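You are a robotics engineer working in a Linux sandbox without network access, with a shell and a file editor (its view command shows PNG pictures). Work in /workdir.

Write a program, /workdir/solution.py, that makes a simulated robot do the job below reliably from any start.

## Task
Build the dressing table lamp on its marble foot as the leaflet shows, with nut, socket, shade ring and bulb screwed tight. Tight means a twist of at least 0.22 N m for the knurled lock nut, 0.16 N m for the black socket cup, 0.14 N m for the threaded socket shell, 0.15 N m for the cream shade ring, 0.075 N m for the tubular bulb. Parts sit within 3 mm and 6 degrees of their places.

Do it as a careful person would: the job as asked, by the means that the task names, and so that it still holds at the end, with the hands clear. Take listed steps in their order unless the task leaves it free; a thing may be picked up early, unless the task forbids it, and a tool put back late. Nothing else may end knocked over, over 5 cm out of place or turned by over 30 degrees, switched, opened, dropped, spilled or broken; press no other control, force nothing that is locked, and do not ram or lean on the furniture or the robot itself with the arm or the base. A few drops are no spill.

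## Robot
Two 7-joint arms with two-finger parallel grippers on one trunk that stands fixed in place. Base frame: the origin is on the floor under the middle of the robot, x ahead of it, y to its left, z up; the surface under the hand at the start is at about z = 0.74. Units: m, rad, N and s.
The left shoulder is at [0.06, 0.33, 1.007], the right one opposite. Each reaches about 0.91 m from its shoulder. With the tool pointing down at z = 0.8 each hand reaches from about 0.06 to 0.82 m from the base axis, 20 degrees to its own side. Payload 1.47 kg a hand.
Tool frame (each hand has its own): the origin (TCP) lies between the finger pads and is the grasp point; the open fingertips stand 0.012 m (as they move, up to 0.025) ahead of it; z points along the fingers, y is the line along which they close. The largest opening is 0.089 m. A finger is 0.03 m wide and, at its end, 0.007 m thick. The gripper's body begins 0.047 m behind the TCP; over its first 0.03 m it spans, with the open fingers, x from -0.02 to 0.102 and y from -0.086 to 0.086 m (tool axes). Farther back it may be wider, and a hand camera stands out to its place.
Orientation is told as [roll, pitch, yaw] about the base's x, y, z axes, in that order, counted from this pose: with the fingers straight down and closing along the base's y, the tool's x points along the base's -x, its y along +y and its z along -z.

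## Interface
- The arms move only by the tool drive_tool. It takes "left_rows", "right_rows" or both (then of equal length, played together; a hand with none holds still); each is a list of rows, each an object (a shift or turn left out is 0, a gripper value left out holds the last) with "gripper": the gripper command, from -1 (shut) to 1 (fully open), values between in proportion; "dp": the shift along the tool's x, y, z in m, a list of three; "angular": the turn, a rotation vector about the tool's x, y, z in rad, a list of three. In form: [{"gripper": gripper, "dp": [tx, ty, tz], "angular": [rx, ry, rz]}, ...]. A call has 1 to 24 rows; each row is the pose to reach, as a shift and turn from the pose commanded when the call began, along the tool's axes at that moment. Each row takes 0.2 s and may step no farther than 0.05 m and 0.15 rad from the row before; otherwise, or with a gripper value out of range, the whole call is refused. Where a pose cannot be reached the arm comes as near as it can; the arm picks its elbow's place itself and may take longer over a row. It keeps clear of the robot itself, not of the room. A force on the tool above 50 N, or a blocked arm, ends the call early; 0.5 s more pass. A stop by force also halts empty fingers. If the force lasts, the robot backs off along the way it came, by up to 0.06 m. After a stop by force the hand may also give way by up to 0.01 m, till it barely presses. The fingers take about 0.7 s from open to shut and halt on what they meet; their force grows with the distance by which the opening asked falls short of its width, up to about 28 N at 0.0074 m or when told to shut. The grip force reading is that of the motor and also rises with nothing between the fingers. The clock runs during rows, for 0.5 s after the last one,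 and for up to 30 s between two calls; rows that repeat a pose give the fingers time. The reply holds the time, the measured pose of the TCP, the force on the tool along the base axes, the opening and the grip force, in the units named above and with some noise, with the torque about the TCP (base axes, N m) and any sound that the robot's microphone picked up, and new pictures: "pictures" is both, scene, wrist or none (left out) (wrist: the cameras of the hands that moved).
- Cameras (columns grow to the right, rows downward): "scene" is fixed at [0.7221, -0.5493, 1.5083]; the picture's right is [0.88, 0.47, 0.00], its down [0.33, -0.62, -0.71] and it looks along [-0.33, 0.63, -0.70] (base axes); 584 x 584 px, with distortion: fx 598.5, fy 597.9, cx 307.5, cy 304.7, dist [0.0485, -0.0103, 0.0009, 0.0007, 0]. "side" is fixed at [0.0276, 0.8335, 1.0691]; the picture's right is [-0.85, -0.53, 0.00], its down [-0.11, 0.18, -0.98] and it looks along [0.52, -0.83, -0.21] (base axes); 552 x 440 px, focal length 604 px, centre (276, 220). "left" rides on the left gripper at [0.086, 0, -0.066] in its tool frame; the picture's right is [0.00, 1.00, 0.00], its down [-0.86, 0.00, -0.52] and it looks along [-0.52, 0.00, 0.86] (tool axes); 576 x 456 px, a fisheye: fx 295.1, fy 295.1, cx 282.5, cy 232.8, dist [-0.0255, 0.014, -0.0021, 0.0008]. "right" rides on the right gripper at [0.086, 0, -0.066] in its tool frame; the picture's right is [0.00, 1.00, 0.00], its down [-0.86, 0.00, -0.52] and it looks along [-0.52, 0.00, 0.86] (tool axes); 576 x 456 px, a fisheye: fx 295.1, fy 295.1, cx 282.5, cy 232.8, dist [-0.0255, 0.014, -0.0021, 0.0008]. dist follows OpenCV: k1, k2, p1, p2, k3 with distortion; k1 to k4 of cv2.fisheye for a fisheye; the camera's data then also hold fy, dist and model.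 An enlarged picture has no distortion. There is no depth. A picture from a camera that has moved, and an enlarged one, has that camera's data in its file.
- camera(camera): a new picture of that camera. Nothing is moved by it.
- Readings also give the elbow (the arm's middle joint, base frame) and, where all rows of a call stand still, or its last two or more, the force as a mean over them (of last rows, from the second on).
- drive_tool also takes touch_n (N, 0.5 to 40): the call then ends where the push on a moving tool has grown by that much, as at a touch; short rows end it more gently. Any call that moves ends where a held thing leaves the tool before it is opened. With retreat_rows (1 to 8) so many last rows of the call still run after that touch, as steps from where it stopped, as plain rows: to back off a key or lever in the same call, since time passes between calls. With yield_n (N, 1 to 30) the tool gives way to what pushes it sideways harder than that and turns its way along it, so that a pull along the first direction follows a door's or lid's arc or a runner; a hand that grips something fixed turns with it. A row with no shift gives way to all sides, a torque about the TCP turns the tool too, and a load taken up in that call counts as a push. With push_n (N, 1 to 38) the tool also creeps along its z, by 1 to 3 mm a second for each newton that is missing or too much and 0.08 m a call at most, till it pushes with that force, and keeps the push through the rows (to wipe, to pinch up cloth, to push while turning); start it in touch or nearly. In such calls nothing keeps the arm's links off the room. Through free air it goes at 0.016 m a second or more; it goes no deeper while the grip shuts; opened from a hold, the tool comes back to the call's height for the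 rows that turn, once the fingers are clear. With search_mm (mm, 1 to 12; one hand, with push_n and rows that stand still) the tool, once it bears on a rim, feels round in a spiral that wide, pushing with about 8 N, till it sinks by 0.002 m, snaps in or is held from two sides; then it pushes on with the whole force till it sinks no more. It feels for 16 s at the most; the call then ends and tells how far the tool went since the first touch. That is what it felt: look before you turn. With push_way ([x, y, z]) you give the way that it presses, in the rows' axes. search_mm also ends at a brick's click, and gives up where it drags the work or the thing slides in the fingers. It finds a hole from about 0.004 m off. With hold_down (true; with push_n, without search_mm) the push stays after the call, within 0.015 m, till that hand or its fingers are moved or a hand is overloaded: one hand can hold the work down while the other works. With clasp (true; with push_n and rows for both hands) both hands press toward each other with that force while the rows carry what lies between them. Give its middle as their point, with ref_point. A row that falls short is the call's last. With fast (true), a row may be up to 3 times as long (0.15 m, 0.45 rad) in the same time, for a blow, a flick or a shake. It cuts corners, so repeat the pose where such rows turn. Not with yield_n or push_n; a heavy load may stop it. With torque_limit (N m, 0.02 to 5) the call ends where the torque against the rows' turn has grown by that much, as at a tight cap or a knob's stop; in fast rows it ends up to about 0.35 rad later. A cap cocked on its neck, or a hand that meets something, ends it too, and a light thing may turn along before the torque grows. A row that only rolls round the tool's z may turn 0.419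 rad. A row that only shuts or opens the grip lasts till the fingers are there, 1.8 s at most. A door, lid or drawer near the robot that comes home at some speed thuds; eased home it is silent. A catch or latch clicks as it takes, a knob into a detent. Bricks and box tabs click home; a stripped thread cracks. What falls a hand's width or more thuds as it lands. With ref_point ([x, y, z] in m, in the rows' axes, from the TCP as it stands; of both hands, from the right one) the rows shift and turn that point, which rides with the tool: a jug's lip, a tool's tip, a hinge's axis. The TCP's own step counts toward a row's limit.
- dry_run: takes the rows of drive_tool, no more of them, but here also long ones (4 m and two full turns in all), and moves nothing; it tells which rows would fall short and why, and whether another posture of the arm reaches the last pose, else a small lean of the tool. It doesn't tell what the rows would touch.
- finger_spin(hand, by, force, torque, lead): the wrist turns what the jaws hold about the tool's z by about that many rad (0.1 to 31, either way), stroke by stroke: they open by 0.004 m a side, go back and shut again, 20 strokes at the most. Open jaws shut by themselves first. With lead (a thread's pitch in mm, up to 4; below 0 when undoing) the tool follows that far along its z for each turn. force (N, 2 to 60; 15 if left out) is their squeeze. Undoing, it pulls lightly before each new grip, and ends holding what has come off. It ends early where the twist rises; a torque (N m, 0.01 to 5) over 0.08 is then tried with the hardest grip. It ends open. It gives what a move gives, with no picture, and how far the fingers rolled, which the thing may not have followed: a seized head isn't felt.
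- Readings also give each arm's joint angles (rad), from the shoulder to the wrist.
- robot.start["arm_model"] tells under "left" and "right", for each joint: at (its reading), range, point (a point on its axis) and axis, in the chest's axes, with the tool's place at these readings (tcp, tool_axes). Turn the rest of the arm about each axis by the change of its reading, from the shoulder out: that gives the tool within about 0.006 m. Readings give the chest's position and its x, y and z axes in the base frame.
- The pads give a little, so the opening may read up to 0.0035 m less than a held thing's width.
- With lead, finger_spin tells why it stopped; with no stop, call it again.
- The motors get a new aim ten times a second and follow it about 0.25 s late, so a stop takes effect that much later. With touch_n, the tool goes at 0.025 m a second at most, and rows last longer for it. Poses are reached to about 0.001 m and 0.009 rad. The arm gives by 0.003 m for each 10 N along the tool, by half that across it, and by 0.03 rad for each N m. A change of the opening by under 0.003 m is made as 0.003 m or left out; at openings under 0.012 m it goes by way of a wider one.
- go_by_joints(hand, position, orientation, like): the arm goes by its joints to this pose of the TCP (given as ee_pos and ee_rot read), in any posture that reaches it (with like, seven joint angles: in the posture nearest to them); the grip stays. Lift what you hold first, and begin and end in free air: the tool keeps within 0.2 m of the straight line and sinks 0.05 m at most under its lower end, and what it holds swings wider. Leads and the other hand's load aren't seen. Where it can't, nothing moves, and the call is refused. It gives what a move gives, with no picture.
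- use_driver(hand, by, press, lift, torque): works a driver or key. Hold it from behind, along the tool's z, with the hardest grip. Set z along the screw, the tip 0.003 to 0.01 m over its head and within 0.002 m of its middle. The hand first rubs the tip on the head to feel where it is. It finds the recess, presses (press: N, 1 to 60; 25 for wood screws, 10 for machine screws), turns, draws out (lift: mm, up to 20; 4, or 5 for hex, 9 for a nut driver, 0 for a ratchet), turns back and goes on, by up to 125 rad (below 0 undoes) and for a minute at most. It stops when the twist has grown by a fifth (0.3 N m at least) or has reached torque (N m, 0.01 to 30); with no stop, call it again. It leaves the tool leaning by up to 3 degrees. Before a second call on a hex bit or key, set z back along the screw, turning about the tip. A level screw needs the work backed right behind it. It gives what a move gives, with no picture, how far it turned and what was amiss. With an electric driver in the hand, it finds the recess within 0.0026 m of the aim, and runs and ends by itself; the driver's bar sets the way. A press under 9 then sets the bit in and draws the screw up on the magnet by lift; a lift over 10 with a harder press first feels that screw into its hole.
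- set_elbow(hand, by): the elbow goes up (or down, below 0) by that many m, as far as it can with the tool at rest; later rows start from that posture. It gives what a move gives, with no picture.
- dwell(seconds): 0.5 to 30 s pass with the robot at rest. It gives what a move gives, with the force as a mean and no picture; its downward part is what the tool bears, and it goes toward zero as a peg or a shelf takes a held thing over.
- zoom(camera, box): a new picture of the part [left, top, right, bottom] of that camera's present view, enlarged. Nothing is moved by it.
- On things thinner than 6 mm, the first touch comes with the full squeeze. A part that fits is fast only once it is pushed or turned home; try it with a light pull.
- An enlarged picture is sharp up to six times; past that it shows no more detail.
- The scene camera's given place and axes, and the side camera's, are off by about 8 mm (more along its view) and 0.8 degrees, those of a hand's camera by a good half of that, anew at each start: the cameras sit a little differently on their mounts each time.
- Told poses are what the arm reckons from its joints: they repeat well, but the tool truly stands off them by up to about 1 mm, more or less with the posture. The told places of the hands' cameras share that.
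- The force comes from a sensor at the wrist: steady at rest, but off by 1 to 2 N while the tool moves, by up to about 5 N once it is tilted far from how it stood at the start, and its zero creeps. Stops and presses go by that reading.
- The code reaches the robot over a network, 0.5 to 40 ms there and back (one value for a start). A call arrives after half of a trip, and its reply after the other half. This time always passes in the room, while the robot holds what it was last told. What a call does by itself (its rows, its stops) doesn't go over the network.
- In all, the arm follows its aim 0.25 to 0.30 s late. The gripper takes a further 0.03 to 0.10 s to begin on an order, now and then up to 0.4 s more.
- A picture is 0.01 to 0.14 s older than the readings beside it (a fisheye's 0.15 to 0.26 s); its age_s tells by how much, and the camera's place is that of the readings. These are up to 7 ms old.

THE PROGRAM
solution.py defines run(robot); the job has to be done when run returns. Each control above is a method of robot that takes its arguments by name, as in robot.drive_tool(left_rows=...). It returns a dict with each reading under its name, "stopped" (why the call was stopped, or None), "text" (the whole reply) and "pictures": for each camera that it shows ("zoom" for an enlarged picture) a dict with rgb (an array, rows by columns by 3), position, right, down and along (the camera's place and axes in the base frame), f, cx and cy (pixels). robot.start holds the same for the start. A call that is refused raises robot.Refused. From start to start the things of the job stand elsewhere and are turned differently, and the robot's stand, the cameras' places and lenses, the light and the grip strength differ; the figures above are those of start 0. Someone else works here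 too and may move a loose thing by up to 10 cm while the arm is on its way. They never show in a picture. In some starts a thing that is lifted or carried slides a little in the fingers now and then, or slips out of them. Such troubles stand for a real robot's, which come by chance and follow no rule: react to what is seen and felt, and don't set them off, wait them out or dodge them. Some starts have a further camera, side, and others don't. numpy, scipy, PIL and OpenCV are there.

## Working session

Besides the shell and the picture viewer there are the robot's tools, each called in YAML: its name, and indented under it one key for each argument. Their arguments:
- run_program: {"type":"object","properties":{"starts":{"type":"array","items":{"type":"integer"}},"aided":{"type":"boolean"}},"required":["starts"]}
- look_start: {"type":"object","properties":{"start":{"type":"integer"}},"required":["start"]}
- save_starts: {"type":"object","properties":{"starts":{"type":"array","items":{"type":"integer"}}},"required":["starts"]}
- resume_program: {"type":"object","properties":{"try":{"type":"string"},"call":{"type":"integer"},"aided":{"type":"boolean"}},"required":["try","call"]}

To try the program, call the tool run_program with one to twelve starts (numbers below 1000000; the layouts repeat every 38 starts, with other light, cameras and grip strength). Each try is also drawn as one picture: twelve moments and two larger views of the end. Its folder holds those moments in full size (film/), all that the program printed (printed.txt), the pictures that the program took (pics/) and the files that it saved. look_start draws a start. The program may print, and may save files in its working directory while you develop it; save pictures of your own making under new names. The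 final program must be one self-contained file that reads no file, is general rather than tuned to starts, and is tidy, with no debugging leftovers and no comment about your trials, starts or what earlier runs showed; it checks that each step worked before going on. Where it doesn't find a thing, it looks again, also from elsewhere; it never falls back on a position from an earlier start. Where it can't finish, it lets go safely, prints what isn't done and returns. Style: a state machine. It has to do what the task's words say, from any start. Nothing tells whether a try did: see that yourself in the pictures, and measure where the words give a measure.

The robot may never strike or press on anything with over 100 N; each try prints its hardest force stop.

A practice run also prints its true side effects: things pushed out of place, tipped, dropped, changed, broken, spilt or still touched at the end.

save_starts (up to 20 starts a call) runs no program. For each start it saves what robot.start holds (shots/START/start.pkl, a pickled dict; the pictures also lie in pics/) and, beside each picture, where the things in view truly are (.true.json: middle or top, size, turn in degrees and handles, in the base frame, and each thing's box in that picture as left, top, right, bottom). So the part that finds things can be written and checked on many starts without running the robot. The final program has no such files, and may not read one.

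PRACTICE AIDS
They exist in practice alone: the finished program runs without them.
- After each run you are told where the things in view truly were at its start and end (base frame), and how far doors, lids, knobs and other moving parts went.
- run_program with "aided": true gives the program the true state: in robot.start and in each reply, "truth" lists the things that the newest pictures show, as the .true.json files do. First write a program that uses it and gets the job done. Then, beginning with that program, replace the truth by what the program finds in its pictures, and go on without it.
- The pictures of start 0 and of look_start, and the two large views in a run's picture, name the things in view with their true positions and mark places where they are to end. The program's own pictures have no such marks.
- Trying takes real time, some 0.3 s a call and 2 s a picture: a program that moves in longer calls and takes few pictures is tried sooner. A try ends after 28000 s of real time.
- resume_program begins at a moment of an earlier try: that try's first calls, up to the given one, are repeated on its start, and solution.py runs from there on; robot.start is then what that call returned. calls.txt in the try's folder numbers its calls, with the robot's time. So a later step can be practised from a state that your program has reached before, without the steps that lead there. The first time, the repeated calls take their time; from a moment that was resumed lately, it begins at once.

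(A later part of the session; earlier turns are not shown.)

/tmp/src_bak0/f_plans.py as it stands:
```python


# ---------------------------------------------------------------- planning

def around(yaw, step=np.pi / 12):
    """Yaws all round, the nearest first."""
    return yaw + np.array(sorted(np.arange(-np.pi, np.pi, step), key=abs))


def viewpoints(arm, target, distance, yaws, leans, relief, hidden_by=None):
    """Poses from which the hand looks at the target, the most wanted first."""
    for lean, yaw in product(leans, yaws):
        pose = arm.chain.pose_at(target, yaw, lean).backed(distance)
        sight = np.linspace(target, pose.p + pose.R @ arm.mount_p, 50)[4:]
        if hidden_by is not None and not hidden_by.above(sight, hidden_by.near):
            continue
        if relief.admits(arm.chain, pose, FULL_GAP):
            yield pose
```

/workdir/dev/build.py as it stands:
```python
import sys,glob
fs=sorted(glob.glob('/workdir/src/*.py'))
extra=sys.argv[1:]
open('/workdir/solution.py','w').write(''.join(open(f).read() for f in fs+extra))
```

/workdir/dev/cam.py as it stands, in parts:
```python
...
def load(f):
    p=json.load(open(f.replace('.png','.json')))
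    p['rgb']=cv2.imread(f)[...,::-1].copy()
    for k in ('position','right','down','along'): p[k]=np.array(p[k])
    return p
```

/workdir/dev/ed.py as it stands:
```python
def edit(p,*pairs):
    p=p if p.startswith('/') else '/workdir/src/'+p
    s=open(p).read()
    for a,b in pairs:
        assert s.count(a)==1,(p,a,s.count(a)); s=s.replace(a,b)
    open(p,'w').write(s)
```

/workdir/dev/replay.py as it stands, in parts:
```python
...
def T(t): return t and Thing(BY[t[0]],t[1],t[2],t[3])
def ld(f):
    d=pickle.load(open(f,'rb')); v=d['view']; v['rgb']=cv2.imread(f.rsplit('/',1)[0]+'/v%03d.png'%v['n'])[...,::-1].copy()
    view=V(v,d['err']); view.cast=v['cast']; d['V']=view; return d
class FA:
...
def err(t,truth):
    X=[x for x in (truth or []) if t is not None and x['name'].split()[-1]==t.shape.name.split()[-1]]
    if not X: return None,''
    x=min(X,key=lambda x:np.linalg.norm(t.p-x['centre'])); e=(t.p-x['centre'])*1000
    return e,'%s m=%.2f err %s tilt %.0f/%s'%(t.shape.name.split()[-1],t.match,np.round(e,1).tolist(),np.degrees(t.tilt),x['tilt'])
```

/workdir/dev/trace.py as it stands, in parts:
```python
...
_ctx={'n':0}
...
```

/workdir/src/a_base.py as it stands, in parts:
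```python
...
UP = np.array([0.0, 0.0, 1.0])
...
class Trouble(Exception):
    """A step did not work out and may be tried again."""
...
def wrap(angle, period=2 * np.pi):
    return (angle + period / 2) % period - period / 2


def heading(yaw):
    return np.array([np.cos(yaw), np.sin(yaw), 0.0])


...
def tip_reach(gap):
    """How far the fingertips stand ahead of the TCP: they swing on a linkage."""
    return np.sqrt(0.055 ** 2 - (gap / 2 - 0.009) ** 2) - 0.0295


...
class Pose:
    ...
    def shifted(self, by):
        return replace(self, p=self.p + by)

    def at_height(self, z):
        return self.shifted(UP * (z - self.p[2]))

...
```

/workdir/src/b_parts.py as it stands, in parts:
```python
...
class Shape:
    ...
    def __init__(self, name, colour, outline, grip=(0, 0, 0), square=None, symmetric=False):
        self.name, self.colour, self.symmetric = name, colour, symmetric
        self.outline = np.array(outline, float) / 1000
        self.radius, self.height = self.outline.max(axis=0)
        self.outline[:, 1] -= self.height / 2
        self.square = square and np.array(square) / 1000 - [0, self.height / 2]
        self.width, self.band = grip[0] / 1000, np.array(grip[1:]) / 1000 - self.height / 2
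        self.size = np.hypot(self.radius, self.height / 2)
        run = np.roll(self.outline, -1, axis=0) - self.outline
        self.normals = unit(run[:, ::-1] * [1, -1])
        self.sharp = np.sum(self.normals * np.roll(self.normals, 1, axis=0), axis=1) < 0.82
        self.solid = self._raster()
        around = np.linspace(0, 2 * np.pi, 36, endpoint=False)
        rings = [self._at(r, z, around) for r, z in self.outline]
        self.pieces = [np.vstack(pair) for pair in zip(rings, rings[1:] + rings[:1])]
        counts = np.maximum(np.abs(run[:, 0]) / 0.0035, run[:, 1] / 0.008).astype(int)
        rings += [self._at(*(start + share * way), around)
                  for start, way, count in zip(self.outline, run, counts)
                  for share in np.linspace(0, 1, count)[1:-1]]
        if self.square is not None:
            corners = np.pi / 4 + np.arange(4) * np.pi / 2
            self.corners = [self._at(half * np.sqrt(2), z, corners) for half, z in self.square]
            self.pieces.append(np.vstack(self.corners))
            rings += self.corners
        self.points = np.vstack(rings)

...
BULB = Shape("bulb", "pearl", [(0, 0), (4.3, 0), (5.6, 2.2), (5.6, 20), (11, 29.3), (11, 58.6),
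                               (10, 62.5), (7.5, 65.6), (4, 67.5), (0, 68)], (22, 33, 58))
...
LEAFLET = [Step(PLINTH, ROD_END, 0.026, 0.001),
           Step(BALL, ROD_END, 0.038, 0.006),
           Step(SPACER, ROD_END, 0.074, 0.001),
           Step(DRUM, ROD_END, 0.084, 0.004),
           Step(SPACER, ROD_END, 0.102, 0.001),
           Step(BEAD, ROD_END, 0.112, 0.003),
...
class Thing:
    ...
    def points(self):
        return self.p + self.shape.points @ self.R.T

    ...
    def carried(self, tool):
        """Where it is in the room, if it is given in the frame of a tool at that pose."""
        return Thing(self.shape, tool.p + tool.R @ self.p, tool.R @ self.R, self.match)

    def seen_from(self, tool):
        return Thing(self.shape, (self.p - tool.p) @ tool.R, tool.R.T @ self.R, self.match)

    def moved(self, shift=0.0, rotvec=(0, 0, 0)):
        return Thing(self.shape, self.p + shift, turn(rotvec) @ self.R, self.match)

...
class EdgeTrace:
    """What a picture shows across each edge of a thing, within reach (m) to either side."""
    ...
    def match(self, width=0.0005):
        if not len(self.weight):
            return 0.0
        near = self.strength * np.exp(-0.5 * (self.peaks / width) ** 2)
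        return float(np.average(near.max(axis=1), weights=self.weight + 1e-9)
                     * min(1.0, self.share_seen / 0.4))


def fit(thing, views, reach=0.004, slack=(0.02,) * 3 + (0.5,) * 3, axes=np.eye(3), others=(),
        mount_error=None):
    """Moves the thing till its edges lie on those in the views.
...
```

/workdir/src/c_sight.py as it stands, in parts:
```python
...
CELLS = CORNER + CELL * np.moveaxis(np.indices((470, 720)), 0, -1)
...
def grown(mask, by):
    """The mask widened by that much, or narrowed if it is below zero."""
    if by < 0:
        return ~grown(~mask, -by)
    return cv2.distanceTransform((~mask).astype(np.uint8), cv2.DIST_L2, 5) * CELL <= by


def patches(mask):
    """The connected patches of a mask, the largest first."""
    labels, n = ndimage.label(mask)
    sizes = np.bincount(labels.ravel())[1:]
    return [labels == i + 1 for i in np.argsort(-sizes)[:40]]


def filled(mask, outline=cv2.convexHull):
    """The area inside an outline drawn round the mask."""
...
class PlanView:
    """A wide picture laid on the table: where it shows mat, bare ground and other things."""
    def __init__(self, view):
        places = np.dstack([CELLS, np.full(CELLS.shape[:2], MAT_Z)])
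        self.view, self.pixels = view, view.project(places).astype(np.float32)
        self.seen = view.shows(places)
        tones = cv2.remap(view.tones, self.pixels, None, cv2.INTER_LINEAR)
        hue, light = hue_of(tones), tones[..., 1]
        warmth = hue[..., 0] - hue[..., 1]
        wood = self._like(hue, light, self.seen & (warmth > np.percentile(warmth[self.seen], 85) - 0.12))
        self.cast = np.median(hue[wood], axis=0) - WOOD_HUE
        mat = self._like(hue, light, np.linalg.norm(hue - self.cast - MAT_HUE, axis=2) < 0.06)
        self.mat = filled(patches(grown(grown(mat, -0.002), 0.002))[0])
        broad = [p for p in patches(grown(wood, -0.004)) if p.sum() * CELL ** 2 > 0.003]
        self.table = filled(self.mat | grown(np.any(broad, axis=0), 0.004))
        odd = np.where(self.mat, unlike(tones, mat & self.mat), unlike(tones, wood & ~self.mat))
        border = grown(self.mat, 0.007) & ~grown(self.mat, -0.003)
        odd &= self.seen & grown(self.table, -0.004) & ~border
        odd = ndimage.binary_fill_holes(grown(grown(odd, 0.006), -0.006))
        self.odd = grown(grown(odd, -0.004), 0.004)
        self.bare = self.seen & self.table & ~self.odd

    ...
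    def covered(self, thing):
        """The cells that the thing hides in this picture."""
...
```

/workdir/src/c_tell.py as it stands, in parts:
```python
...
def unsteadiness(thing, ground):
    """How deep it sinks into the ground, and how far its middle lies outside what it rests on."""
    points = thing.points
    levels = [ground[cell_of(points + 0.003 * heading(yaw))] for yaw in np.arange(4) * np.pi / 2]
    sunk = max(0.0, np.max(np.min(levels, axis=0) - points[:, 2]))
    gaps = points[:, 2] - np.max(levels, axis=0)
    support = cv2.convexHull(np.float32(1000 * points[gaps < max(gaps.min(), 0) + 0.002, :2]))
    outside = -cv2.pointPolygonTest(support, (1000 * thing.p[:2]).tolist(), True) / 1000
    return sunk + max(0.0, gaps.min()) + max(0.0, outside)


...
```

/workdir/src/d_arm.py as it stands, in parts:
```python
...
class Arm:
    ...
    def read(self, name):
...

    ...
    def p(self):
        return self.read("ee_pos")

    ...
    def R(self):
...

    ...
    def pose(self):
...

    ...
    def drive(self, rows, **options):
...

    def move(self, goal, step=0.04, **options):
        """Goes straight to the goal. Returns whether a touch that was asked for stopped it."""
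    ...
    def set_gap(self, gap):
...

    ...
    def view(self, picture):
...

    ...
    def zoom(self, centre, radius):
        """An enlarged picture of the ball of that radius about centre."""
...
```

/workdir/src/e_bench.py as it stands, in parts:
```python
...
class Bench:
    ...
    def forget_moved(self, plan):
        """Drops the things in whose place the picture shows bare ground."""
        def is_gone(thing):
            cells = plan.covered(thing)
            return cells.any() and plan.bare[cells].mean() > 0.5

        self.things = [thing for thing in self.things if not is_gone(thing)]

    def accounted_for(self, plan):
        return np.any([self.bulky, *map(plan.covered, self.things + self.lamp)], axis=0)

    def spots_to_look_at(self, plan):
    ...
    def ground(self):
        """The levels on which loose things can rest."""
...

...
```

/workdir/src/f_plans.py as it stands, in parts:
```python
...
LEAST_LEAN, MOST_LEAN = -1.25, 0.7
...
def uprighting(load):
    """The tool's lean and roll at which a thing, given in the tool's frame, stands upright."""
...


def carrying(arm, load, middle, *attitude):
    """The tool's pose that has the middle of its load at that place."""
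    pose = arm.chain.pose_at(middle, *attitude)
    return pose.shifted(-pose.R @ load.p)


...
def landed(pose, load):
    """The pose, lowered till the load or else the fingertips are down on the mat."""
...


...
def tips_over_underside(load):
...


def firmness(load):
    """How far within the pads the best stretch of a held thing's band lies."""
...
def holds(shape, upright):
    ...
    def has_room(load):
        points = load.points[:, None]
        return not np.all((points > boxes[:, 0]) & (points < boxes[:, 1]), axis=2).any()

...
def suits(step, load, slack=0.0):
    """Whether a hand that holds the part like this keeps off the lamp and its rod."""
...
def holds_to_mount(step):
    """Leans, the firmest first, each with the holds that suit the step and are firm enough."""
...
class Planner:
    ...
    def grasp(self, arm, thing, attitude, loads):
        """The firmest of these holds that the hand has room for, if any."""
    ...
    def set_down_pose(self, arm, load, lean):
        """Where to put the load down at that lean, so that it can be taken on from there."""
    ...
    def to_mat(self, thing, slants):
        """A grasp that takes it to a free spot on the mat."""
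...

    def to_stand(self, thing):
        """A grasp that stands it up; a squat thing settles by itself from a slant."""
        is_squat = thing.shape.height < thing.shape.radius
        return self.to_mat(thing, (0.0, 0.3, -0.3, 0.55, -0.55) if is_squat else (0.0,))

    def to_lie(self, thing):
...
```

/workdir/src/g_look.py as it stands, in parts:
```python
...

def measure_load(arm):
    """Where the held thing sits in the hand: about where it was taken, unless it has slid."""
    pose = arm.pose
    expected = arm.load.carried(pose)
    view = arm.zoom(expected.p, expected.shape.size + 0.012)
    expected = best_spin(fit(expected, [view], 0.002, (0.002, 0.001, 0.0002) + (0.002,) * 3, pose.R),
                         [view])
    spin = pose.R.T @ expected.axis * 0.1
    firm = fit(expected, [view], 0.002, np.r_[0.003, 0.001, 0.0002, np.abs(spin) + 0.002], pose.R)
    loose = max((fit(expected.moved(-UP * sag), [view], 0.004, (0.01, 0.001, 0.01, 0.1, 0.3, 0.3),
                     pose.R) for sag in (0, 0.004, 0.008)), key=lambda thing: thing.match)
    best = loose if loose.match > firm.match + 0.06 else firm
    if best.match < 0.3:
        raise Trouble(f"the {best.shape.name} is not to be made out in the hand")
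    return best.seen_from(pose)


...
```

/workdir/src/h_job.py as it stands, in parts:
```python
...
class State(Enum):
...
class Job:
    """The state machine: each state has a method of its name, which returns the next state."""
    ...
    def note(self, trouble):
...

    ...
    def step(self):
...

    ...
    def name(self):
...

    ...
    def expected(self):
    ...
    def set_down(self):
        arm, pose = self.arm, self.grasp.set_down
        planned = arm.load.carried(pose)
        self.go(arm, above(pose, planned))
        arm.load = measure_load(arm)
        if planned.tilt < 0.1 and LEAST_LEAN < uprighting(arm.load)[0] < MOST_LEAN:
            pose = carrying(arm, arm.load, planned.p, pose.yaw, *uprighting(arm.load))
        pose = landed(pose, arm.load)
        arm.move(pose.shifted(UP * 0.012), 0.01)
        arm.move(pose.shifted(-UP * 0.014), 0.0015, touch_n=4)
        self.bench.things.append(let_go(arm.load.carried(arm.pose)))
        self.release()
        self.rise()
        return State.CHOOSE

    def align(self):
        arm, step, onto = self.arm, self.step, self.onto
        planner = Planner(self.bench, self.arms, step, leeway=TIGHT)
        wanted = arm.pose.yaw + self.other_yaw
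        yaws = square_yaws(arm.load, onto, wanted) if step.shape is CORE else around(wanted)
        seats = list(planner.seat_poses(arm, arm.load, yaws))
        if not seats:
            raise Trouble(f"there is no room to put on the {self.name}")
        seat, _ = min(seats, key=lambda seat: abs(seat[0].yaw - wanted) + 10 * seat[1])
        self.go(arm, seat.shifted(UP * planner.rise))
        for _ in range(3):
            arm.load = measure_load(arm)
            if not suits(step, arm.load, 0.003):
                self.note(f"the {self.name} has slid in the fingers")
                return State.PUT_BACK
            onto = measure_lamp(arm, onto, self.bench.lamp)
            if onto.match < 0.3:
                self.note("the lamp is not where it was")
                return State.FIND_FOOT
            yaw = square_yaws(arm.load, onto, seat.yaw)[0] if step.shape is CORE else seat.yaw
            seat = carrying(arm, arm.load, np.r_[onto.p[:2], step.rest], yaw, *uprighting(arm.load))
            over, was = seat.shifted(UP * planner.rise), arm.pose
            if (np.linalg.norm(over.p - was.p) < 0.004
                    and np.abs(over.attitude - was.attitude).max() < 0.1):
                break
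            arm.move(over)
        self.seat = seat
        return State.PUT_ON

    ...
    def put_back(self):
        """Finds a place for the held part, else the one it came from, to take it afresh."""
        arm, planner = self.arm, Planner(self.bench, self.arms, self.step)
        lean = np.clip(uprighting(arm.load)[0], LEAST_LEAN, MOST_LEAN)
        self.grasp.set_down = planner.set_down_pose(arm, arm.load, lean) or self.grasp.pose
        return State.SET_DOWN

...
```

View /workdir/dev/m1.png

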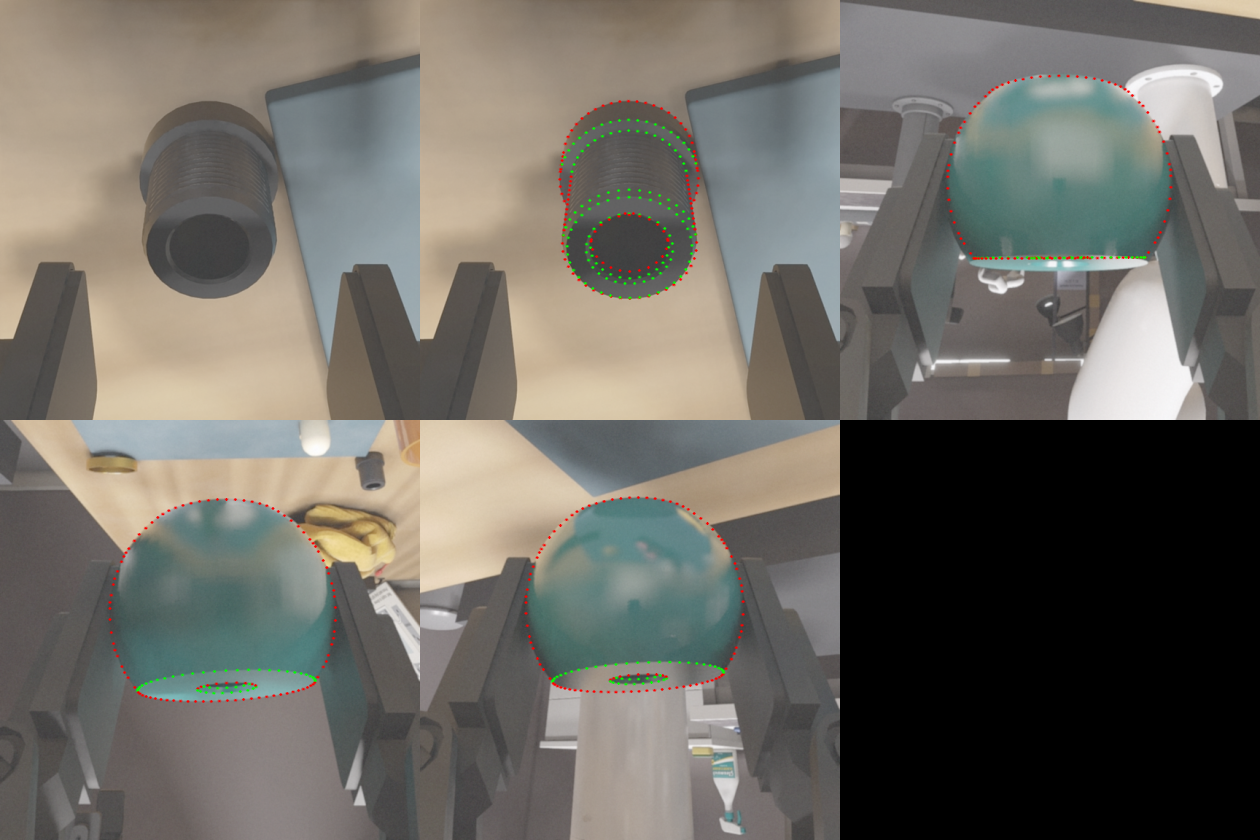

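```bash
cd /workdir/dev; export OMP_NUM_THREADS=1; cat t21.py; cat > t33.py <<'E'
from replay import *
import re
for dr in sorted(glob.glob('../runs/020*')+glob.glob('../runs/017*')):
    fs=sorted(glob.glob(dr+'/v*_plan.pkl'),key=lambda f:int(re.findall(r'v(\d+)_',f)[0]))
    votes=np.zeros(CELLS.shape[:2]); un=np.zeros(CELLS.shape[:2],bool); out=[]
    for i,f in enumerate(fs[:6]):
        d=ld(f)
        try: P=PlanView(d['V'])
        except Trouble: continue
        foot=T(d['lamp'][0]).p
        w=1/np.sum((CELLS-P.view.p[:2])**2+0.02,axis=2)**2
        votes+=w*(P.mat*1.0-(P.bare&~P.mat)); un|=P.mat
        if i in(0,len(fs[:6])-1):
            for m in (un,votes>0):
                m=filled(m,lambda cells: cv2.boxPoints(cv2.minAreaRect(cells))); c=CELLS[m]-foot[:2]; r=cv2.minAreaRect(cv2.findNonZero(m.astype(np.uint8)))
                out.append('x %.0f %.0f y %.0f %.0f a%.1f'%(*(1000*np.r_[c[:,0].min(),c[:,0].max(),c[:,1].min(),c[:,1].max()]),wrap(r[2],90)))
    print(dr[8:],' | '.join(out))
E
python3 t33.py
```

```text
from replay import *
for f in sorted(glob.glob('../runs/'+sys.argv[1]+'/v*_load.pkl')):
    d=pickle.load(open(f,'rb')); a=T(d['thing']); A=FA(ld(f))
    try: b=measure_load(A)
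    except Trouble as e: print(f,e); continue
    w=b.carried(A.pose); e,s=err(w,d['truth']); e0,s0=err(a.carried(A.pose),d['truth']); tilt=np.degrees(np.arccos(np.clip(a.R[:,2]@b.R[:,2],-1,1)))
    X=[x for x in d['truth'] if x['name'].split()[-1]==a.shape.name.split()[-1]]; x=min(X,key=lambda x:np.linalg.norm(w.p-x['centre'])) if X else None
    if tilt>1 or e is None or abs(np.degrees(w.tilt)-x['tilt'])>1.5 or np.linalg.norm(e)>2: print(f[8:-9],'turned %.1f'%tilt,s,'| prior',s0)
017_start0 x -149 147 y -306 306 a0.0 | x -149 147 y -306 306 a0.0 | x -153 149 y -310 308 a0.0 | x -151 149 y -310 308 a0.0
017_start1 x -148 146 y -307 307 a0.0 | x -148 146 y -307 307 a0.0 | x -148 148 y -307 307 a0.0 | x -148 148 y -307 307 a0.0
017_start18 x -150 144 y -308 306 a0.0 | x -150 144 y -308 306 a0.0 | x -150 146 y -308 308 a0.0 | x -150 146 y -308 308 a0.0
017_start20 x -151 157 y -307 307 a0.0 | x -151 157 y -307 307 a0.0 | x -151 157 y -307 307 a0.0 | x -151 157 y -307 307 a0.0
017_start22 x -149 147 y -306 306 a0.0 | x -149 147 y -306 306 a0.0 | x -149 149 y -310 306 a0.0 | x -149 149 y -310 306 a0.0
017_start3 x -150 148 y -305 307 a0.0 | x -150 148 y -305 307 a0.0 | x -150 148 y -307 307 a0.0 | x -150 148 y -307 307 a0.0
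017_start5 x -150 152 y -305 307 a0.0 | x -150 152 y -305 307 a0.0 | x -150 152 y -311 307 a0.0 | x -150 152 y -311 307 a0.0
017_start6 x -153 155 y -310 312 a-0.9 | x -153 155 y -310 312 a-0.9 | x -151 153 y -308 310 a-0.3 | x -151 153 y -308 310 a-0.3
020_start10 x -155 149 y -312 308 a0.6 | x -155 149 y -312 308 a0.6 | x -155 149 y -314 310 a0.0 | x -153 151 y -314 310 a-0.4
020_start14 x -150 146 y -308 306 a0.0 | x -150 146 y -308 306 a0.0 | x -152 148 y -308 308 a0.0 | x -152 150 y -308 310 a-0.3
020_start2 x -149 149 y -305 307 a0.0 | x -149 149 y -305 307 a0.0 | x -151 149 y -307 307 a0.0 | x -151 147 y -307 307 a0.0
020_start20 x -150 158 y -305 307 a0.0 | x -150 158 y -305 307 a0.0 | x -152 158 y -307 307 a0.0 | x -152 158 y -307 307 a0.0
020_start24 x -150 146 y -308 306 a0.0 | x -150 146 y -308 306 a0.0 | x -150 146 y -310 306 a0.0 | x -150 146 y -310 306 a0.0
020_start26 x -150 148 y -306 308 a0.0 | x -150 148 y -306 308 a0.0 | x -150 148 y -310 308 a0.0 | x -150 148 y -310 308 a0.0
020_start33 x -157 151 y -311 309 a0.9 | x -157 151 y -311 309 a0.9 | x -159 151 y -311 313 a0.7 | x -155 151 y -311 311 a0.5
020_start7 x -150 152 y -310 306 a0.0 | x -150 152 y -310 306 a0.0 | x -150 152 y -310 306 a0.0 | x -150 152 y -310 306 a0.0
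```

```bash
cd /workdir/dev; export OMP_NUM_THREADS=1; python3 - <<'E'
from ed import edit
edit('c_sight.py',("""        self.mat = filled(patches(grown(grown(mat, -0.002), 0.002))[0])
""","""        self.mat = filled(opened(patches(opened(mat, 0.002))[0], 0.01))
"""),("""def patches(mask):""","""def opened(mask, radius):
    \"\"\"The parts of a mask in which there is room for a disc of that radius.\"\"\"
    return grown(grown(mask, -radius), radius)


def patches(mask):"""),("""        odd = ndimage.binary_fill_holes(grown(grown(odd, 0.006), -0.006))
        self.odd = grown(grown(odd, -0.004), 0.004)
""","""        self.odd = opened(ndimage.binary_fill_holes(~opened(~odd, 0.006)), 0.004)
"""))
E
python3 t33.py | awk -F'|' '{print $1 "|" $3}'
```

```text
017_start0 x -149 147 y -306 306 a0.0 | x -151 147 y -310 306 a0.0 
017_start1 x -148 146 y -305 307 a0.0 | x -148 148 y -307 307 a0.0 
017_start18 x -150 144 y -308 306 a0.0 | x -150 146 y -308 308 a0.0 
017_start20 x -149 149 y -307 307 a0.0 | x -151 149 y -307 307 a0.0 
017_start22 x -147 147 y -306 306 a0.0 | x -149 149 y -310 306 a0.0 
017_start3 x -150 146 y -305 307 a0.0 | x -150 146 y -307 307 a0.0 
017_start5 x -150 146 y -305 307 a0.0 | x -150 146 y -311 307 a0.0 
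017_start6 x -153 153 y -308 312 a-0.8 | x -151 153 y -308 310 a-0.3 
020_start10 x -155 149 y -310 308 a0.6 | x -155 149 y -312 308 a0.0 
020_start14 x -150 144 y -306 306 a0.0 | x -152 148 y -308 308 a0.0 
020_start2 x -149 147 y -305 307 a0.0 | x -151 147 y -307 307 a0.0 
020_start20 x -148 150 y -305 307 a0.0 | x -150 150 y -307 307 a0.0 
020_start24 x -150 146 y -308 306 a0.0 | x -150 146 y -308 306 a0.0 
020_start26 x -150 148 y -306 306 a0.0 | x -150 148 y -308 308 a0.0 
020_start33 x -157 151 y -309 311 a1.0 | x -159 151 y -311 313 a0.7 
020_start7 x -150 146 y -304 306 a0.0 | x -150 150 y -310 306 a0.0 
```

```bash
cd /workdir/dev; export OMP_NUM_THREADS=1; python3 - <<'E'
from ed import edit
edit('c_tell.py',("points + 0.003 * heading(yaw)","points + 0.006 * heading(yaw)"))
edit('e_bench.py',("""        \"\"\"Drops the things in whose place the picture shows bare ground.\"\"\"
        def is_gone(thing):
            cells = plan.covered(thing)
            return cells.any() and plan.bare[cells].mean() > 0.5
""","""        \"\"\"Drops the near things in whose place the picture shows bare ground.\"\"\"
        def is_gone(thing):
            cells = plan.covered(thing)
            return (np.linalg.norm((thing.p - plan.view.p)[:2]) < 0.35 and cells.any()
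                    and plan.bare[cells].mean() > 0.8)
"""),("""        return np.any([self.bulky, *map(plan.covered, self.things + self.lamp)], axis=0)
""","""        \"\"\"The cells of known things, and of whatever is too big to be a part.\"\"\"
        too_big = grown(opened(~plan.bare, 0.04), 0.004)
        return np.any([too_big, *map(plan.covered, self.things + self.lamp)], axis=0)
"""))
edit('g_look.py',("""    loose = max((fit(expected.moved(-UP * sag), [view], 0.004, (0.01, 0.001, 0.01, 0.1, 0.3, 0.3),
                     pose.R) for sag in (0, 0.004, 0.008)), key=lambda thing: thing.match)
    best = loose if loose.match > firm.match + 0.06 else firm
    if best.match < 0.3:
        raise Trouble(f"the {best.shape.name} is not to be made out in the hand")
    return best.seen_from(pose)
""","""    slid = [expected.moved(-UP * sag, pose.R[:, 1] * pivot)
            for sag, pivot in product((0, 0.004, 0.008), (-0.12, 0, 0.12))]
    if firm.match < 0.45:
        slid += slips(expected, view, pose)
    loose = max((fit(thing, [view], 0.004, (0.01, 0.001, 0.01, 0.1, 0.3, 0.3), pose.R)
                 for thing in slid), key=lambda thing: thing.match)
    best = loose if loose.match > max(firm.match + 0.06, 0.4) else firm
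    return best.seen_from(pose)
"""),("""def measure_load(arm):""","""def slips(thing, view, pose):
    \"\"\"The likeliest places to which a thing has slid and swung between the pads.\"\"\"
    pads = pose.p + pose.R[:, 2] * (tip_reach(thing.shape.width) - 0.012)
    places = []
    for pivot in np.linspace(-1.2, 1.2, 17):
        swung = thing.moved(0, pose.R[:, 1] * pivot)
        axis, aside = swung.R[:, 2], np.cross(pose.R[:, 1], swung.R[:, 2])
        places += [replace(swung, p=pads + along * axis + across * aside) for along, across in product(
            np.linspace(-0.55, 0.55, 11) * thing.shape.height, np.linspace(-0.014, 0.014, 5))]
    return sorted(places, key=lambda place: -EdgeTrace(place, view, 0.005).match(0.002))[:12]


def measure_load(arm):"""))
edit('h_job.py',("""            if not suits(step, arm.load, 0.003):
""","""            if arm.load.match < 0.3 or not suits(step, arm.load, 0.003):
"""),("""        pose = landed(pose, arm.load)
        arm.move(pose.shifted(UP * 0.012), 0.01)
        arm.move(pose.shifted(-UP * 0.014), 0.0015, touch_n=4)
""","""        pose = landed(pose, arm.load)
        arm.move(pose.at_height(max(arm.p[2], pose.p[2] + 0.02)))
        arm.move(pose.shifted(-UP * 0.014), 0.002, touch_n=4)
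"""))
E
cat > t30.py <<'E'
from replay import *
for f in ['../runs/020_start20/v496_load.pkl','../runs/020_start20/v531_load.pkl','../runs/020_start7/v136_load.pkl']:
    d=ld(f); A=FA(d); t0=time.time(); b=measure_load(A); print(f,err(b.carried(A.pose),d['truth'])[1],time.time()-t0)
E
python3 t30.py; time python3 t21.py '020*'
```

```text
../runs/020_start20/v496_load.pkl chimney m=0.83 err [-0.3, -0.1, -0.4] tilt 45/136 2.8758625984191895
../runs/020_start20/v531_load.pkl chimney m=0.83 err [0.0, 0.4, -0.3] tilt 45/136 2.993584394454956
../runs/020_start7/v136_load.pkl ball m=0.83 err [0.2, 1.2, 0.1] tilt 3/2 0.19962596893310547
020_start10/v596 turned 2.9 cup m=0.73 err [1.5, 1.3, 0.7] tilt 87/88 | prior cup m=0.00 err [1.7, 2.1, 2.5] tilt 90/88
020_start14/v889 turned 5.2 cup m=0.83 err [-0.0, -1.6, 0.3] tilt 5/6 | prior cup m=0.00 err [0.3, -2.4, -0.4] tilt 0/6
020_start14/v943 turned 7.9 core m=0.88 err [1.4, -1.3, 0.7] tilt 8/8 | prior core m=0.00 err [-0.0, -1.2, 1.3] tilt 0/8
020_start2/v328 turned 0.4 cup m=0.76 err [0.5, 0.7, 0.1] tilt 0/2 | prior cup m=0.00 err [-0.5, 0.9, -0.3] tilt 0/2
020_start2/v489 turned 1.1 bulb m=0.80 err [-1.2, 0.5, 0.3] tilt 1/1 | prior bulb m=0.00 err [-0.3, -0.1, -0.9] tilt 0/1
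020_start20/v261 turned 1.0 nut m=0.92 err [0.9, -0.1, -0.2] tilt 17/17 | prior nut m=0.00 err [-1.2, -0.1, -0.2] tilt 17/17
020_start20/v496 turned 44.7 chimney m=0.83 err [-0.3, -0.1, -0.4] tilt 45/136 | prior chimney m=0.00 err [-15.5, -32.7, -6.3] tilt 0/136
020_start20/v501 turned 44.7 chimney m=0.83 err [0.2, 0.8, 0.1] tilt 45/136 | prior chimney m=0.00 err [-15.3, -32.2, -5.5] tilt 0/136
020_start20/v506 turned 44.7 chimney m=0.83 err [0.0, 0.8, 0.2] tilt 45/136 | prior chimney m=0.00 err [-15.4, -32.0, -5.4] tilt 0/136
020_start20/v511 turned 44.7 chimney m=0.83 err [0.2, 0.7, -0.6] tilt 45/136 | prior chimney m=0.00 err [-15.1, -32.2, -6.2] tilt 0/136
020_start20/v516 turned 44.7 chimney m=0.83 err [-0.7, 0.7, -0.4] tilt 45/136 | prior chimney m=0.00 err [-16.1, -32.3, -6.0] tilt 0/136
020_start20/v521 turned 44.7 chimney m=0.83 err [-0.5, 0.8, -0.6] tilt 45/136 | prior chimney m=0.00 err [-15.9, -32.0, -6.3] tilt 0/136
020_start20/v526 turned 44.7 chimney m=0.83 err [-0.6, 0.4, 0.0] tilt 45/136 | prior chimney m=0.00 err [-16.2, -32.3, -5.8] tilt 0/136
020_start20/v531 turned 44.6 chimney m=0.83 err [0.0, 0.4, -0.3] tilt 45/136 | prior chimney m=0.00 err [-15.4, -32.6, -6.1] tilt 0/136
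020_start20/v536 turned 44.6 chimney m=0.83 err [-0.0, -0.4, 0.3] tilt 45/136 | prior chimney m=0.00 err [-15.1, -33.0, -5.4] tilt 0/136
020_start20/v541 turned 44.6 chimney m=0.83 err [-0.7, 0.2, -0.5] tilt 45/136 | prior chimney m=0.00 err [-15.9, -32.2, -6.2] tilt 0/136
020_start20/v546 turned 44.6 chimney m=0.83 err [-0.7, 0.0, -0.4] tilt 45/136 | prior chimney m=0.00 err [-15.9, -32.5, -6.1] tilt 0/136
020_start20/v551 turned 44.6 chimney m=0.83 err [-0.0, 0.5, 0.3] tilt 45/136 | prior chimney m=0.00 err [-15.1, -31.9, -5.4] tilt 0/136
020_start24/v095 turned 2.7 plinth m=0.87 err [-0.1, 1.2, 0.5] tilt 3/3 | prior plinth m=0.00 err [-0.6, -0.2, 1.3] tilt 0/3
020_start24/v472 turned 0.2 chimney m=0.83 err [0.7, 1.0, 0.2] tilt 0/180 | prior chimney m=0.00 err [0.1, -0.3, -0.2] tilt 0/180
020_start24/v491 turned 0.1 chimney m=0.81 err [-0.4, 0.0, 0.1] tilt 0/180 | prior chimney m=0.00 err [-0.3, 0.6, 0.0] tilt 0/180
020_start26/v248 turned 0.1 drum m=0.79 err [-2.2, 1.0, -1.0] tilt 0/0 | prior drum m=0.00 err [-1.0, -0.1, -1.9] tilt 0/0
020_start26/v293 turned 0.0 bead m=0.87 err [-0.6, 0.3, 0.2] tilt 0/180 | prior bead m=0.00 err [-0.9, -0.6, 0.3] tilt 0/180
020_start26/v359 turned 3.2 cup m=0.78 err [-0.5, 1.5, 0.2] tilt 3/2 | prior cup m=0.00 err [0.2, 1.1, 0.1] tilt 0/2
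020_start33/v245 turned 0.6 spacer m=0.87 err [4.3, -0.1, 1.1] tilt 17/17 | prior spacer m=0.00 err [3.1, -0.9, 0.3] tilt 17/17
020_start33/v635 turned 0.1 ring m=0.81 err [-1.3, -1.7, -0.2] tilt 0/0 | prior ring m=0.00 err [-1.2, -1.7, -0.1] tilt 0/0
020_start33/v692 turned 0.1 chimney m=0.76 err [-1.2, -1.1, -0.6] tilt 0/180 | prior chimney m=0.00 err [-0.8, -1.5, -0.1] tilt 0/180
020_start33/v711 turned 0.2 chimney m=0.79 err [0.7, 0.5, 0.5] tilt 0/179 | prior chimney m=0.00 err [0.6, -0.0, 0.5] tilt 0/179
020_start7/v136 turned 2.6 ball m=0.83 err [0.2, 1.2, 0.1] tilt 3/2 | prior ball m=0.00 err [-0.5, 0.0, 0.1] tilt 0/2
020_start7/v145 turned 9.4 ball m=0.82 err [0.8, 0.8, 0.3] tilt 9/9 | prior ball m=0.73 err [-0.7, -1.9, -1.0] tilt 0/9
020_start7/v419 turned 1.1 dish m=0.82 err [0.2, -1.7, -0.1] tilt 17/16 | prior dish m=0.00 err [0.2, -1.6, -0.0] tilt 17/16
real	1m4.141s
user	1m4.025s
sys	0m0.080s
```

```bash
cd /workdir/dev; export OMP_NUM_THREADS=1; python3 - <<'E'
from ed import edit
edit('g_look.py',("""    return best.seen_from(pose)
""","""    if best.shape.symmetric and best.R[:, 2] @ pose.R[:, 2] > 0.3:
        best = best.moved(0, best.R[:, 0] * np.pi)
    return best.seen_from(pose)
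"""))
edit('f_plans.py',("""def carrying(arm""","""def resting_leans(load):
    \"\"\"The tool's leans at which its load can be let go: standing, or else lying.\"\"\"
    leans = wrap(np.array([0, np.pi / 2, -np.pi / 2]) - np.arctan2(load.R[0, 2], -load.R[2, 2]))
    possible = np.clip(leans, LEAST_LEAN, MOST_LEAN)
    return possible[np.abs(possible - leans) < (0.6 if load.shape.is_squat else 0.15)]


def carrying(arm"""),("""        is_squat = thing.shape.height < thing.shape.radius
        return self.to_mat(thing, (0.0, 0.3, -0.3, 0.55, -0.55) if is_squat else (0.0,))
""","""        return self.to_mat(thing, (0.0, 0.3, -0.3, 0.55, -0.55) if thing.shape.is_squat else (0.0,))
"""))
edit('b_parts.py',("""        self.size = np.hypot(self.radius, self.height / 2)
""","""        self.size = np.hypot(self.radius, self.height / 2)
        self.is_squat = self.height < self.radius
"""))
edit('h_job.py',("""        lean = np.clip(uprighting(arm.load)[0], LEAST_LEAN, MOST_LEAN)
        self.grasp.set_down = planner.set_down_pose(arm, arm.load, lean) or self.grasp.pose
""","""        poses = (planner.set_down_pose(arm, arm.load, lean) for lean in resting_leans(arm.load))
        self.grasp.set_down = next(filter(None, poses), self.grasp.pose)
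"""),("""        if planned.tilt < 0.1 and LEAST""","""        if abs(arm.load.carried(pose).axis @ planned.axis) < 0.95:
            self.note(f"the {self.name} has swung round in the fingers")
            return State.PUT_BACK
        if planned.tilt < 0.1 and LEAST"""))
E
cat > twist.py <<'E'


# ---- dev only: probe the undoing twist of the bulb after screwing
_screw=Job.screw
def _screw2(self):
    st=_screw(self)
    if st is not State.CHECK or self.step.shape is not BULB or _ctx.get('probed'): return st
    _ctx['probed']=1
    arm=self.arm; nm=self.name.split()[-1]; R=_ctx['robot']
    def yaws():
        r=R._r.zoom(camera=arm.side,box=[100,100,460,440]); return {x['name'].split()[-1]:x['yaw'] for x in r['truth'] if x['name'].split()[-1] in('core','cup','shell','ring','bulb') and np.linalg.norm((np.array(x['centre'])-arm.p)[:2])<0.02}
    def tq(): return float(arm.read('ft_torque')[2])
    arm.drive([{}]*3); t0=tq(); y0=yaws(); arm.set_gap(0); out=[]
    for i in range(16):
        r=arm.drive([{'angular':[0,0,-0.03]}]*3); y=yaws(); out.append('%.3f:%s'%(tq()-t0,','.join('%s%d'%(k[:2],-wrap(y[k]-y0[k],360)) for k in y if k in y0 and y[k]!=y0[k])))
    log('TWIST',nm,list(y0),*out); arm.set_gap(self.grasp.opening); arm.commanded=None
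    return _screw(self)
Job.screw=_screw2
E
cat t14.py; time python3 t14.py 2 7 20 33
```

```text
from fake import *
for s in map(int,sys.argv[1:]):
    arms,B=scene(s); out=[]; t0=time.time()
    for st in LEAFLET:
        c=[t for t in B.things if t.shape is st.shape]
        if not c: out.append(st.shape.name.split()[-1]+'?'); continue
        th=c[0]; txt=st.shape.name.split()[-1]
        for k in range(4):
            t1=time.time()
            g=plan_grasp(B,arms,st,th,[])
            if g is None: txt+=' FAIL tilt%d %s'%(np.degrees(th.tilt),th.p); break
            dt=time.time()-t1
            if st.shape is CROWN and not g.set_down: break
            if g.set_down or round(g.pose.lean,2) not in(0,.55,.64) or g.opening<st.shape.width+.0159 or dt>2: txt+=' [%s t%d l%.2f r%.2f f%.1f o%d%s %.1fs]'%(g.arm.side[0],np.degrees(th.tilt),g.pose.lean,g.pose.roll,1000*firmness(g.load),1000*(g.opening-st.shape.width),'>%.2f'%g.set_down.lean if g.set_down else '',dt)
            if not g.set_down: break
            B.things.remove(th); th=let_go(g.load.carried(g.set_down)); B.things.append(th)
        B.things.remove(th); B.lamp.append(Thing(st.shape,np.r_[B.lamp[0].p[:2],MAT_Z+st.seat+st.shape.height/2]))
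        if ' ' in txt: out.append(txt)
    print(s,'%.0fs'%(time.time()-t0),'; '.join(out),flush=True)
2 20s cup [r t180 l0.37 r0.00 f5.6 o16>-1.20 3.7s] [l t90 l0.47 r-0.00 f7.5 o16>-1.10 1.0s]; dish [r t0 l0.30 r0.00 f3.2 o16 1.0s]; crown [r t18 l0.04 r-0.16 f4.6 o16>-0.25 2.7s]
7 12s ball [l t17 l0.05 r-0.00 f8.7 o16>-0.25 1.7s]; spacer [r t50 l0.09 r-0.00 f4.8 o16>-0.25 4.0s]; dish [r t18 l-0.63 r0.00 f6.8 o16>0.00 4.6s]; crown [l t15 l0.03 r-0.00 f4.6 o16>-0.25 0.4s]
20 12s plinth [l t19 l0.33 r0.00 f4.4 o16>0.38 4.5s]; ball [r t24 l0.08 r0.00 f8.8 o16>0.50 0.5s]; nut [l t19 l-0.20 r-0.00 f6.6 o15>-0.25 3.8s] [l t0 l0.30 r0.00 f3.2 o15 0.2s]; chimney [r t90 l-1.07 r0.00 f8.7 o16>0.50 1.4s]; crown [l t29 l0.01 r-0.00 f6.2 o16>-0.50 0.4s]
33 3s spacer [l t32 l-0.22 r-0.00 f5.4 o16>-0.50 0.6s]; chimney [r t90 l-1.07 r0.00 f8.7 o16>0.50 0.3s]; crown [l t19 l0.10 r-0.00 f5.7 o16>-0.25 0.3s]
real	0m47.660s
user	0m45.219s
sys	0m2.387s
```

```bash
cd /workdir/dev; export OMP_NUM_THREADS=1; python3 - <<'E'
from ed import edit
edit('f_plans.py',("""        points = load.points[:, None]
""","""        points = load.points[:, None] - 0.001 * UP
"""))
E
cat > t34.py <<'E'
from S import *
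for st in LEAFLET:
    h=holds_to_mount(st); print(st.shape.name,{k:(len(v),round(1000*firmness(v[0]),1),round(1000*tips_over_underside(v[0]),1)) for k,v in h.items() if v})
E
python3 t34.py; cd ..; python3 dev/build.py dev/trace.py dev/twist.py; python3 -c "import solution"
```

```text
brass plinth {0.64: (1, np.float64(0.8), np.float64(1.0))}
teal ball {0.55: (71, np.float64(8.4), np.float64(6.0)), 0.64: (97, np.float64(8.3), np.float64(6.0)), -0.55: (12, np.float64(5.4), np.float64(6.5)), 0.3: (3, np.float64(4.4), np.float64(6.0))}
brass spacer {0.55: (6, np.float64(1.9), np.float64(1.0)), -0.55: (6, np.float64(1.9), np.float64(1.0)), 0.64: (4, np.float64(1.7), np.float64(1.0))}
walnut drum {0.0: (204, np.float64(7.0), np.float64(4.0)), 0.3: (43, np.float64(5.5), np.float64(4.0)), -0.3: (43, np.float64(5.5), np.float64(4.0)), 0.55: (11, np.float64(5.0), np.float64(4.0)), -0.55: (11, np.float64(5.0), np.float64(4.0)), 0.64: (7, np.float64(4.6), np.float64(4.0))}
brass spacer {0.0: (124, np.float64(4.4), np.float64(1.0)), 0.3: (8, np.float64(2.8), np.float64(1.0)), -0.3: (8, np.float64(2.8), np.float64(1.0))}
pink bead {0.0: (208, np.float64(8.1), np.float64(3.0)), 0.3: (48, np.float64(6.6), np.float64(3.0)), -0.3: (48, np.float64(6.6), np.float64(3.0)), 0.55: (16, np.float64(6.0), np.float64(3.0)), -0.55: (16, np.float64(6.0), np.float64(3.0)), 0.64: (17, np.float64(5.9), np.float64(3.0))}
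lock nut {0.0: (139, np.float64(4.8), np.float64(1.0)), 0.3: (12, np.float64(3.2), np.float64(1.0)), -0.3: (12, np.float64(3.2), np.float64(1.0)), 0.55: (1, np.float64(2.3), np.float64(1.0)), -0.55: (1, np.float64(2.3), np.float64(1.0))}
socket cup {0.0: (156, np.float64(5.7), np.float64(8.0)), 0.3: (21, np.float64(4.0), np.float64(8.0)), -0.3: (21, np.float64(4.0), np.float64(8.0)), 0.55: (4, np.float64(3.4), np.float64(8.0)), -0.55: (4, np.float64(3.4), np.float64(8.0)), 0.64: (1, np.float64(3.0), np.float64(8.0))}
porcelain core {0.0: (609, np.float64(8.7), np.float64(15.0)), 0.3: (411, np.float64(8.5), np.float64(15.0)), -0.3: (411, np.float64(8.5), np.float64(15.0)), 0.55: (287, np.float64(8.5), np.float64(15.0)), -0.55: (287, np.float64(8.5), np.float64(15.0)), 0.64: (255, np.float64(8.5), np.float64(15.0))}
socket shell {0.0: (609, np.float64(8.7), np.float64(12.0)), 0.3: (411, np.float64(8.5), np.float64(12.0)), -0.3: (411, np.float64(8.5), np.float64(12.0)), 0.55: (287, np.float64(8.5), np.float64(12.0)), -0.55: (287, np.float64(8.5), np.float64(12.0)), 0.64: (255, np.float64(8.5), np.float64(12.0))}
gallery dish {0.0: (139, np.float64(4.8), np.float64(1.0)), 0.3: (12, np.float64(3.2), np.float64(1.0)), -0.3: (12, np.float64(3.2), np.float64(1.0)), 0.55: (1, np.float64(2.3), np.float64(1.0)), -0.55: (1, np.float64(2.3), np.float64(1.0))}
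shade ring {0.0: (84, np.float64(4.6), np.float64(10.0)), 0.3: (1, np.float64(2.9), np.float64(10.0)), -0.3: (1, np.float64(2.9), np.float64(10.0))}
bulb {0.0: (588, np.float64(8.6), np.float64(34.0)), 0.3: (392, np.float64(8.5), np.float64(34.0)), -0.3: (392, np.float64(8.5), np.float64(34.0)), 0.55: (268, np.float64(8.4), np.float64(34.0)), -0.55: (268, np.float64(8.4), np.float64(34.0)), 0.64: (234, np.float64(8.4), np.float64(34.0))}
glass chimney {0.0: (609, np.float64(8.6), np.float64(50.0)), 0.3: (413, np.float64(8.5), np.float64(50.0)), -0.3: (413, np.float64(8.5), np.float64(50.0)), 0.55: (289, np.float64(8.4), np.float64(50.0)), -0.55: (289, np.float64(8.4), np.float64(50.0)), 0.64: (259, np.float64(8.4), np.float64(50.0))}
brass crown {0.0: (166, np.float64(6.0), np.float64(14.5)), 0.3: (25, np.float64(4.4), np.float64(14.5)), -0.3: (25, np.float64(4.4), np.float64(14.5)), 0.55: (4, np.float64(3.8), np.float64(14.5)), -0.55: (4, np.float64(3.8), np.float64(14.5)), 0.64: (3, np.float64(3.4), np.float64(14.5))}
```

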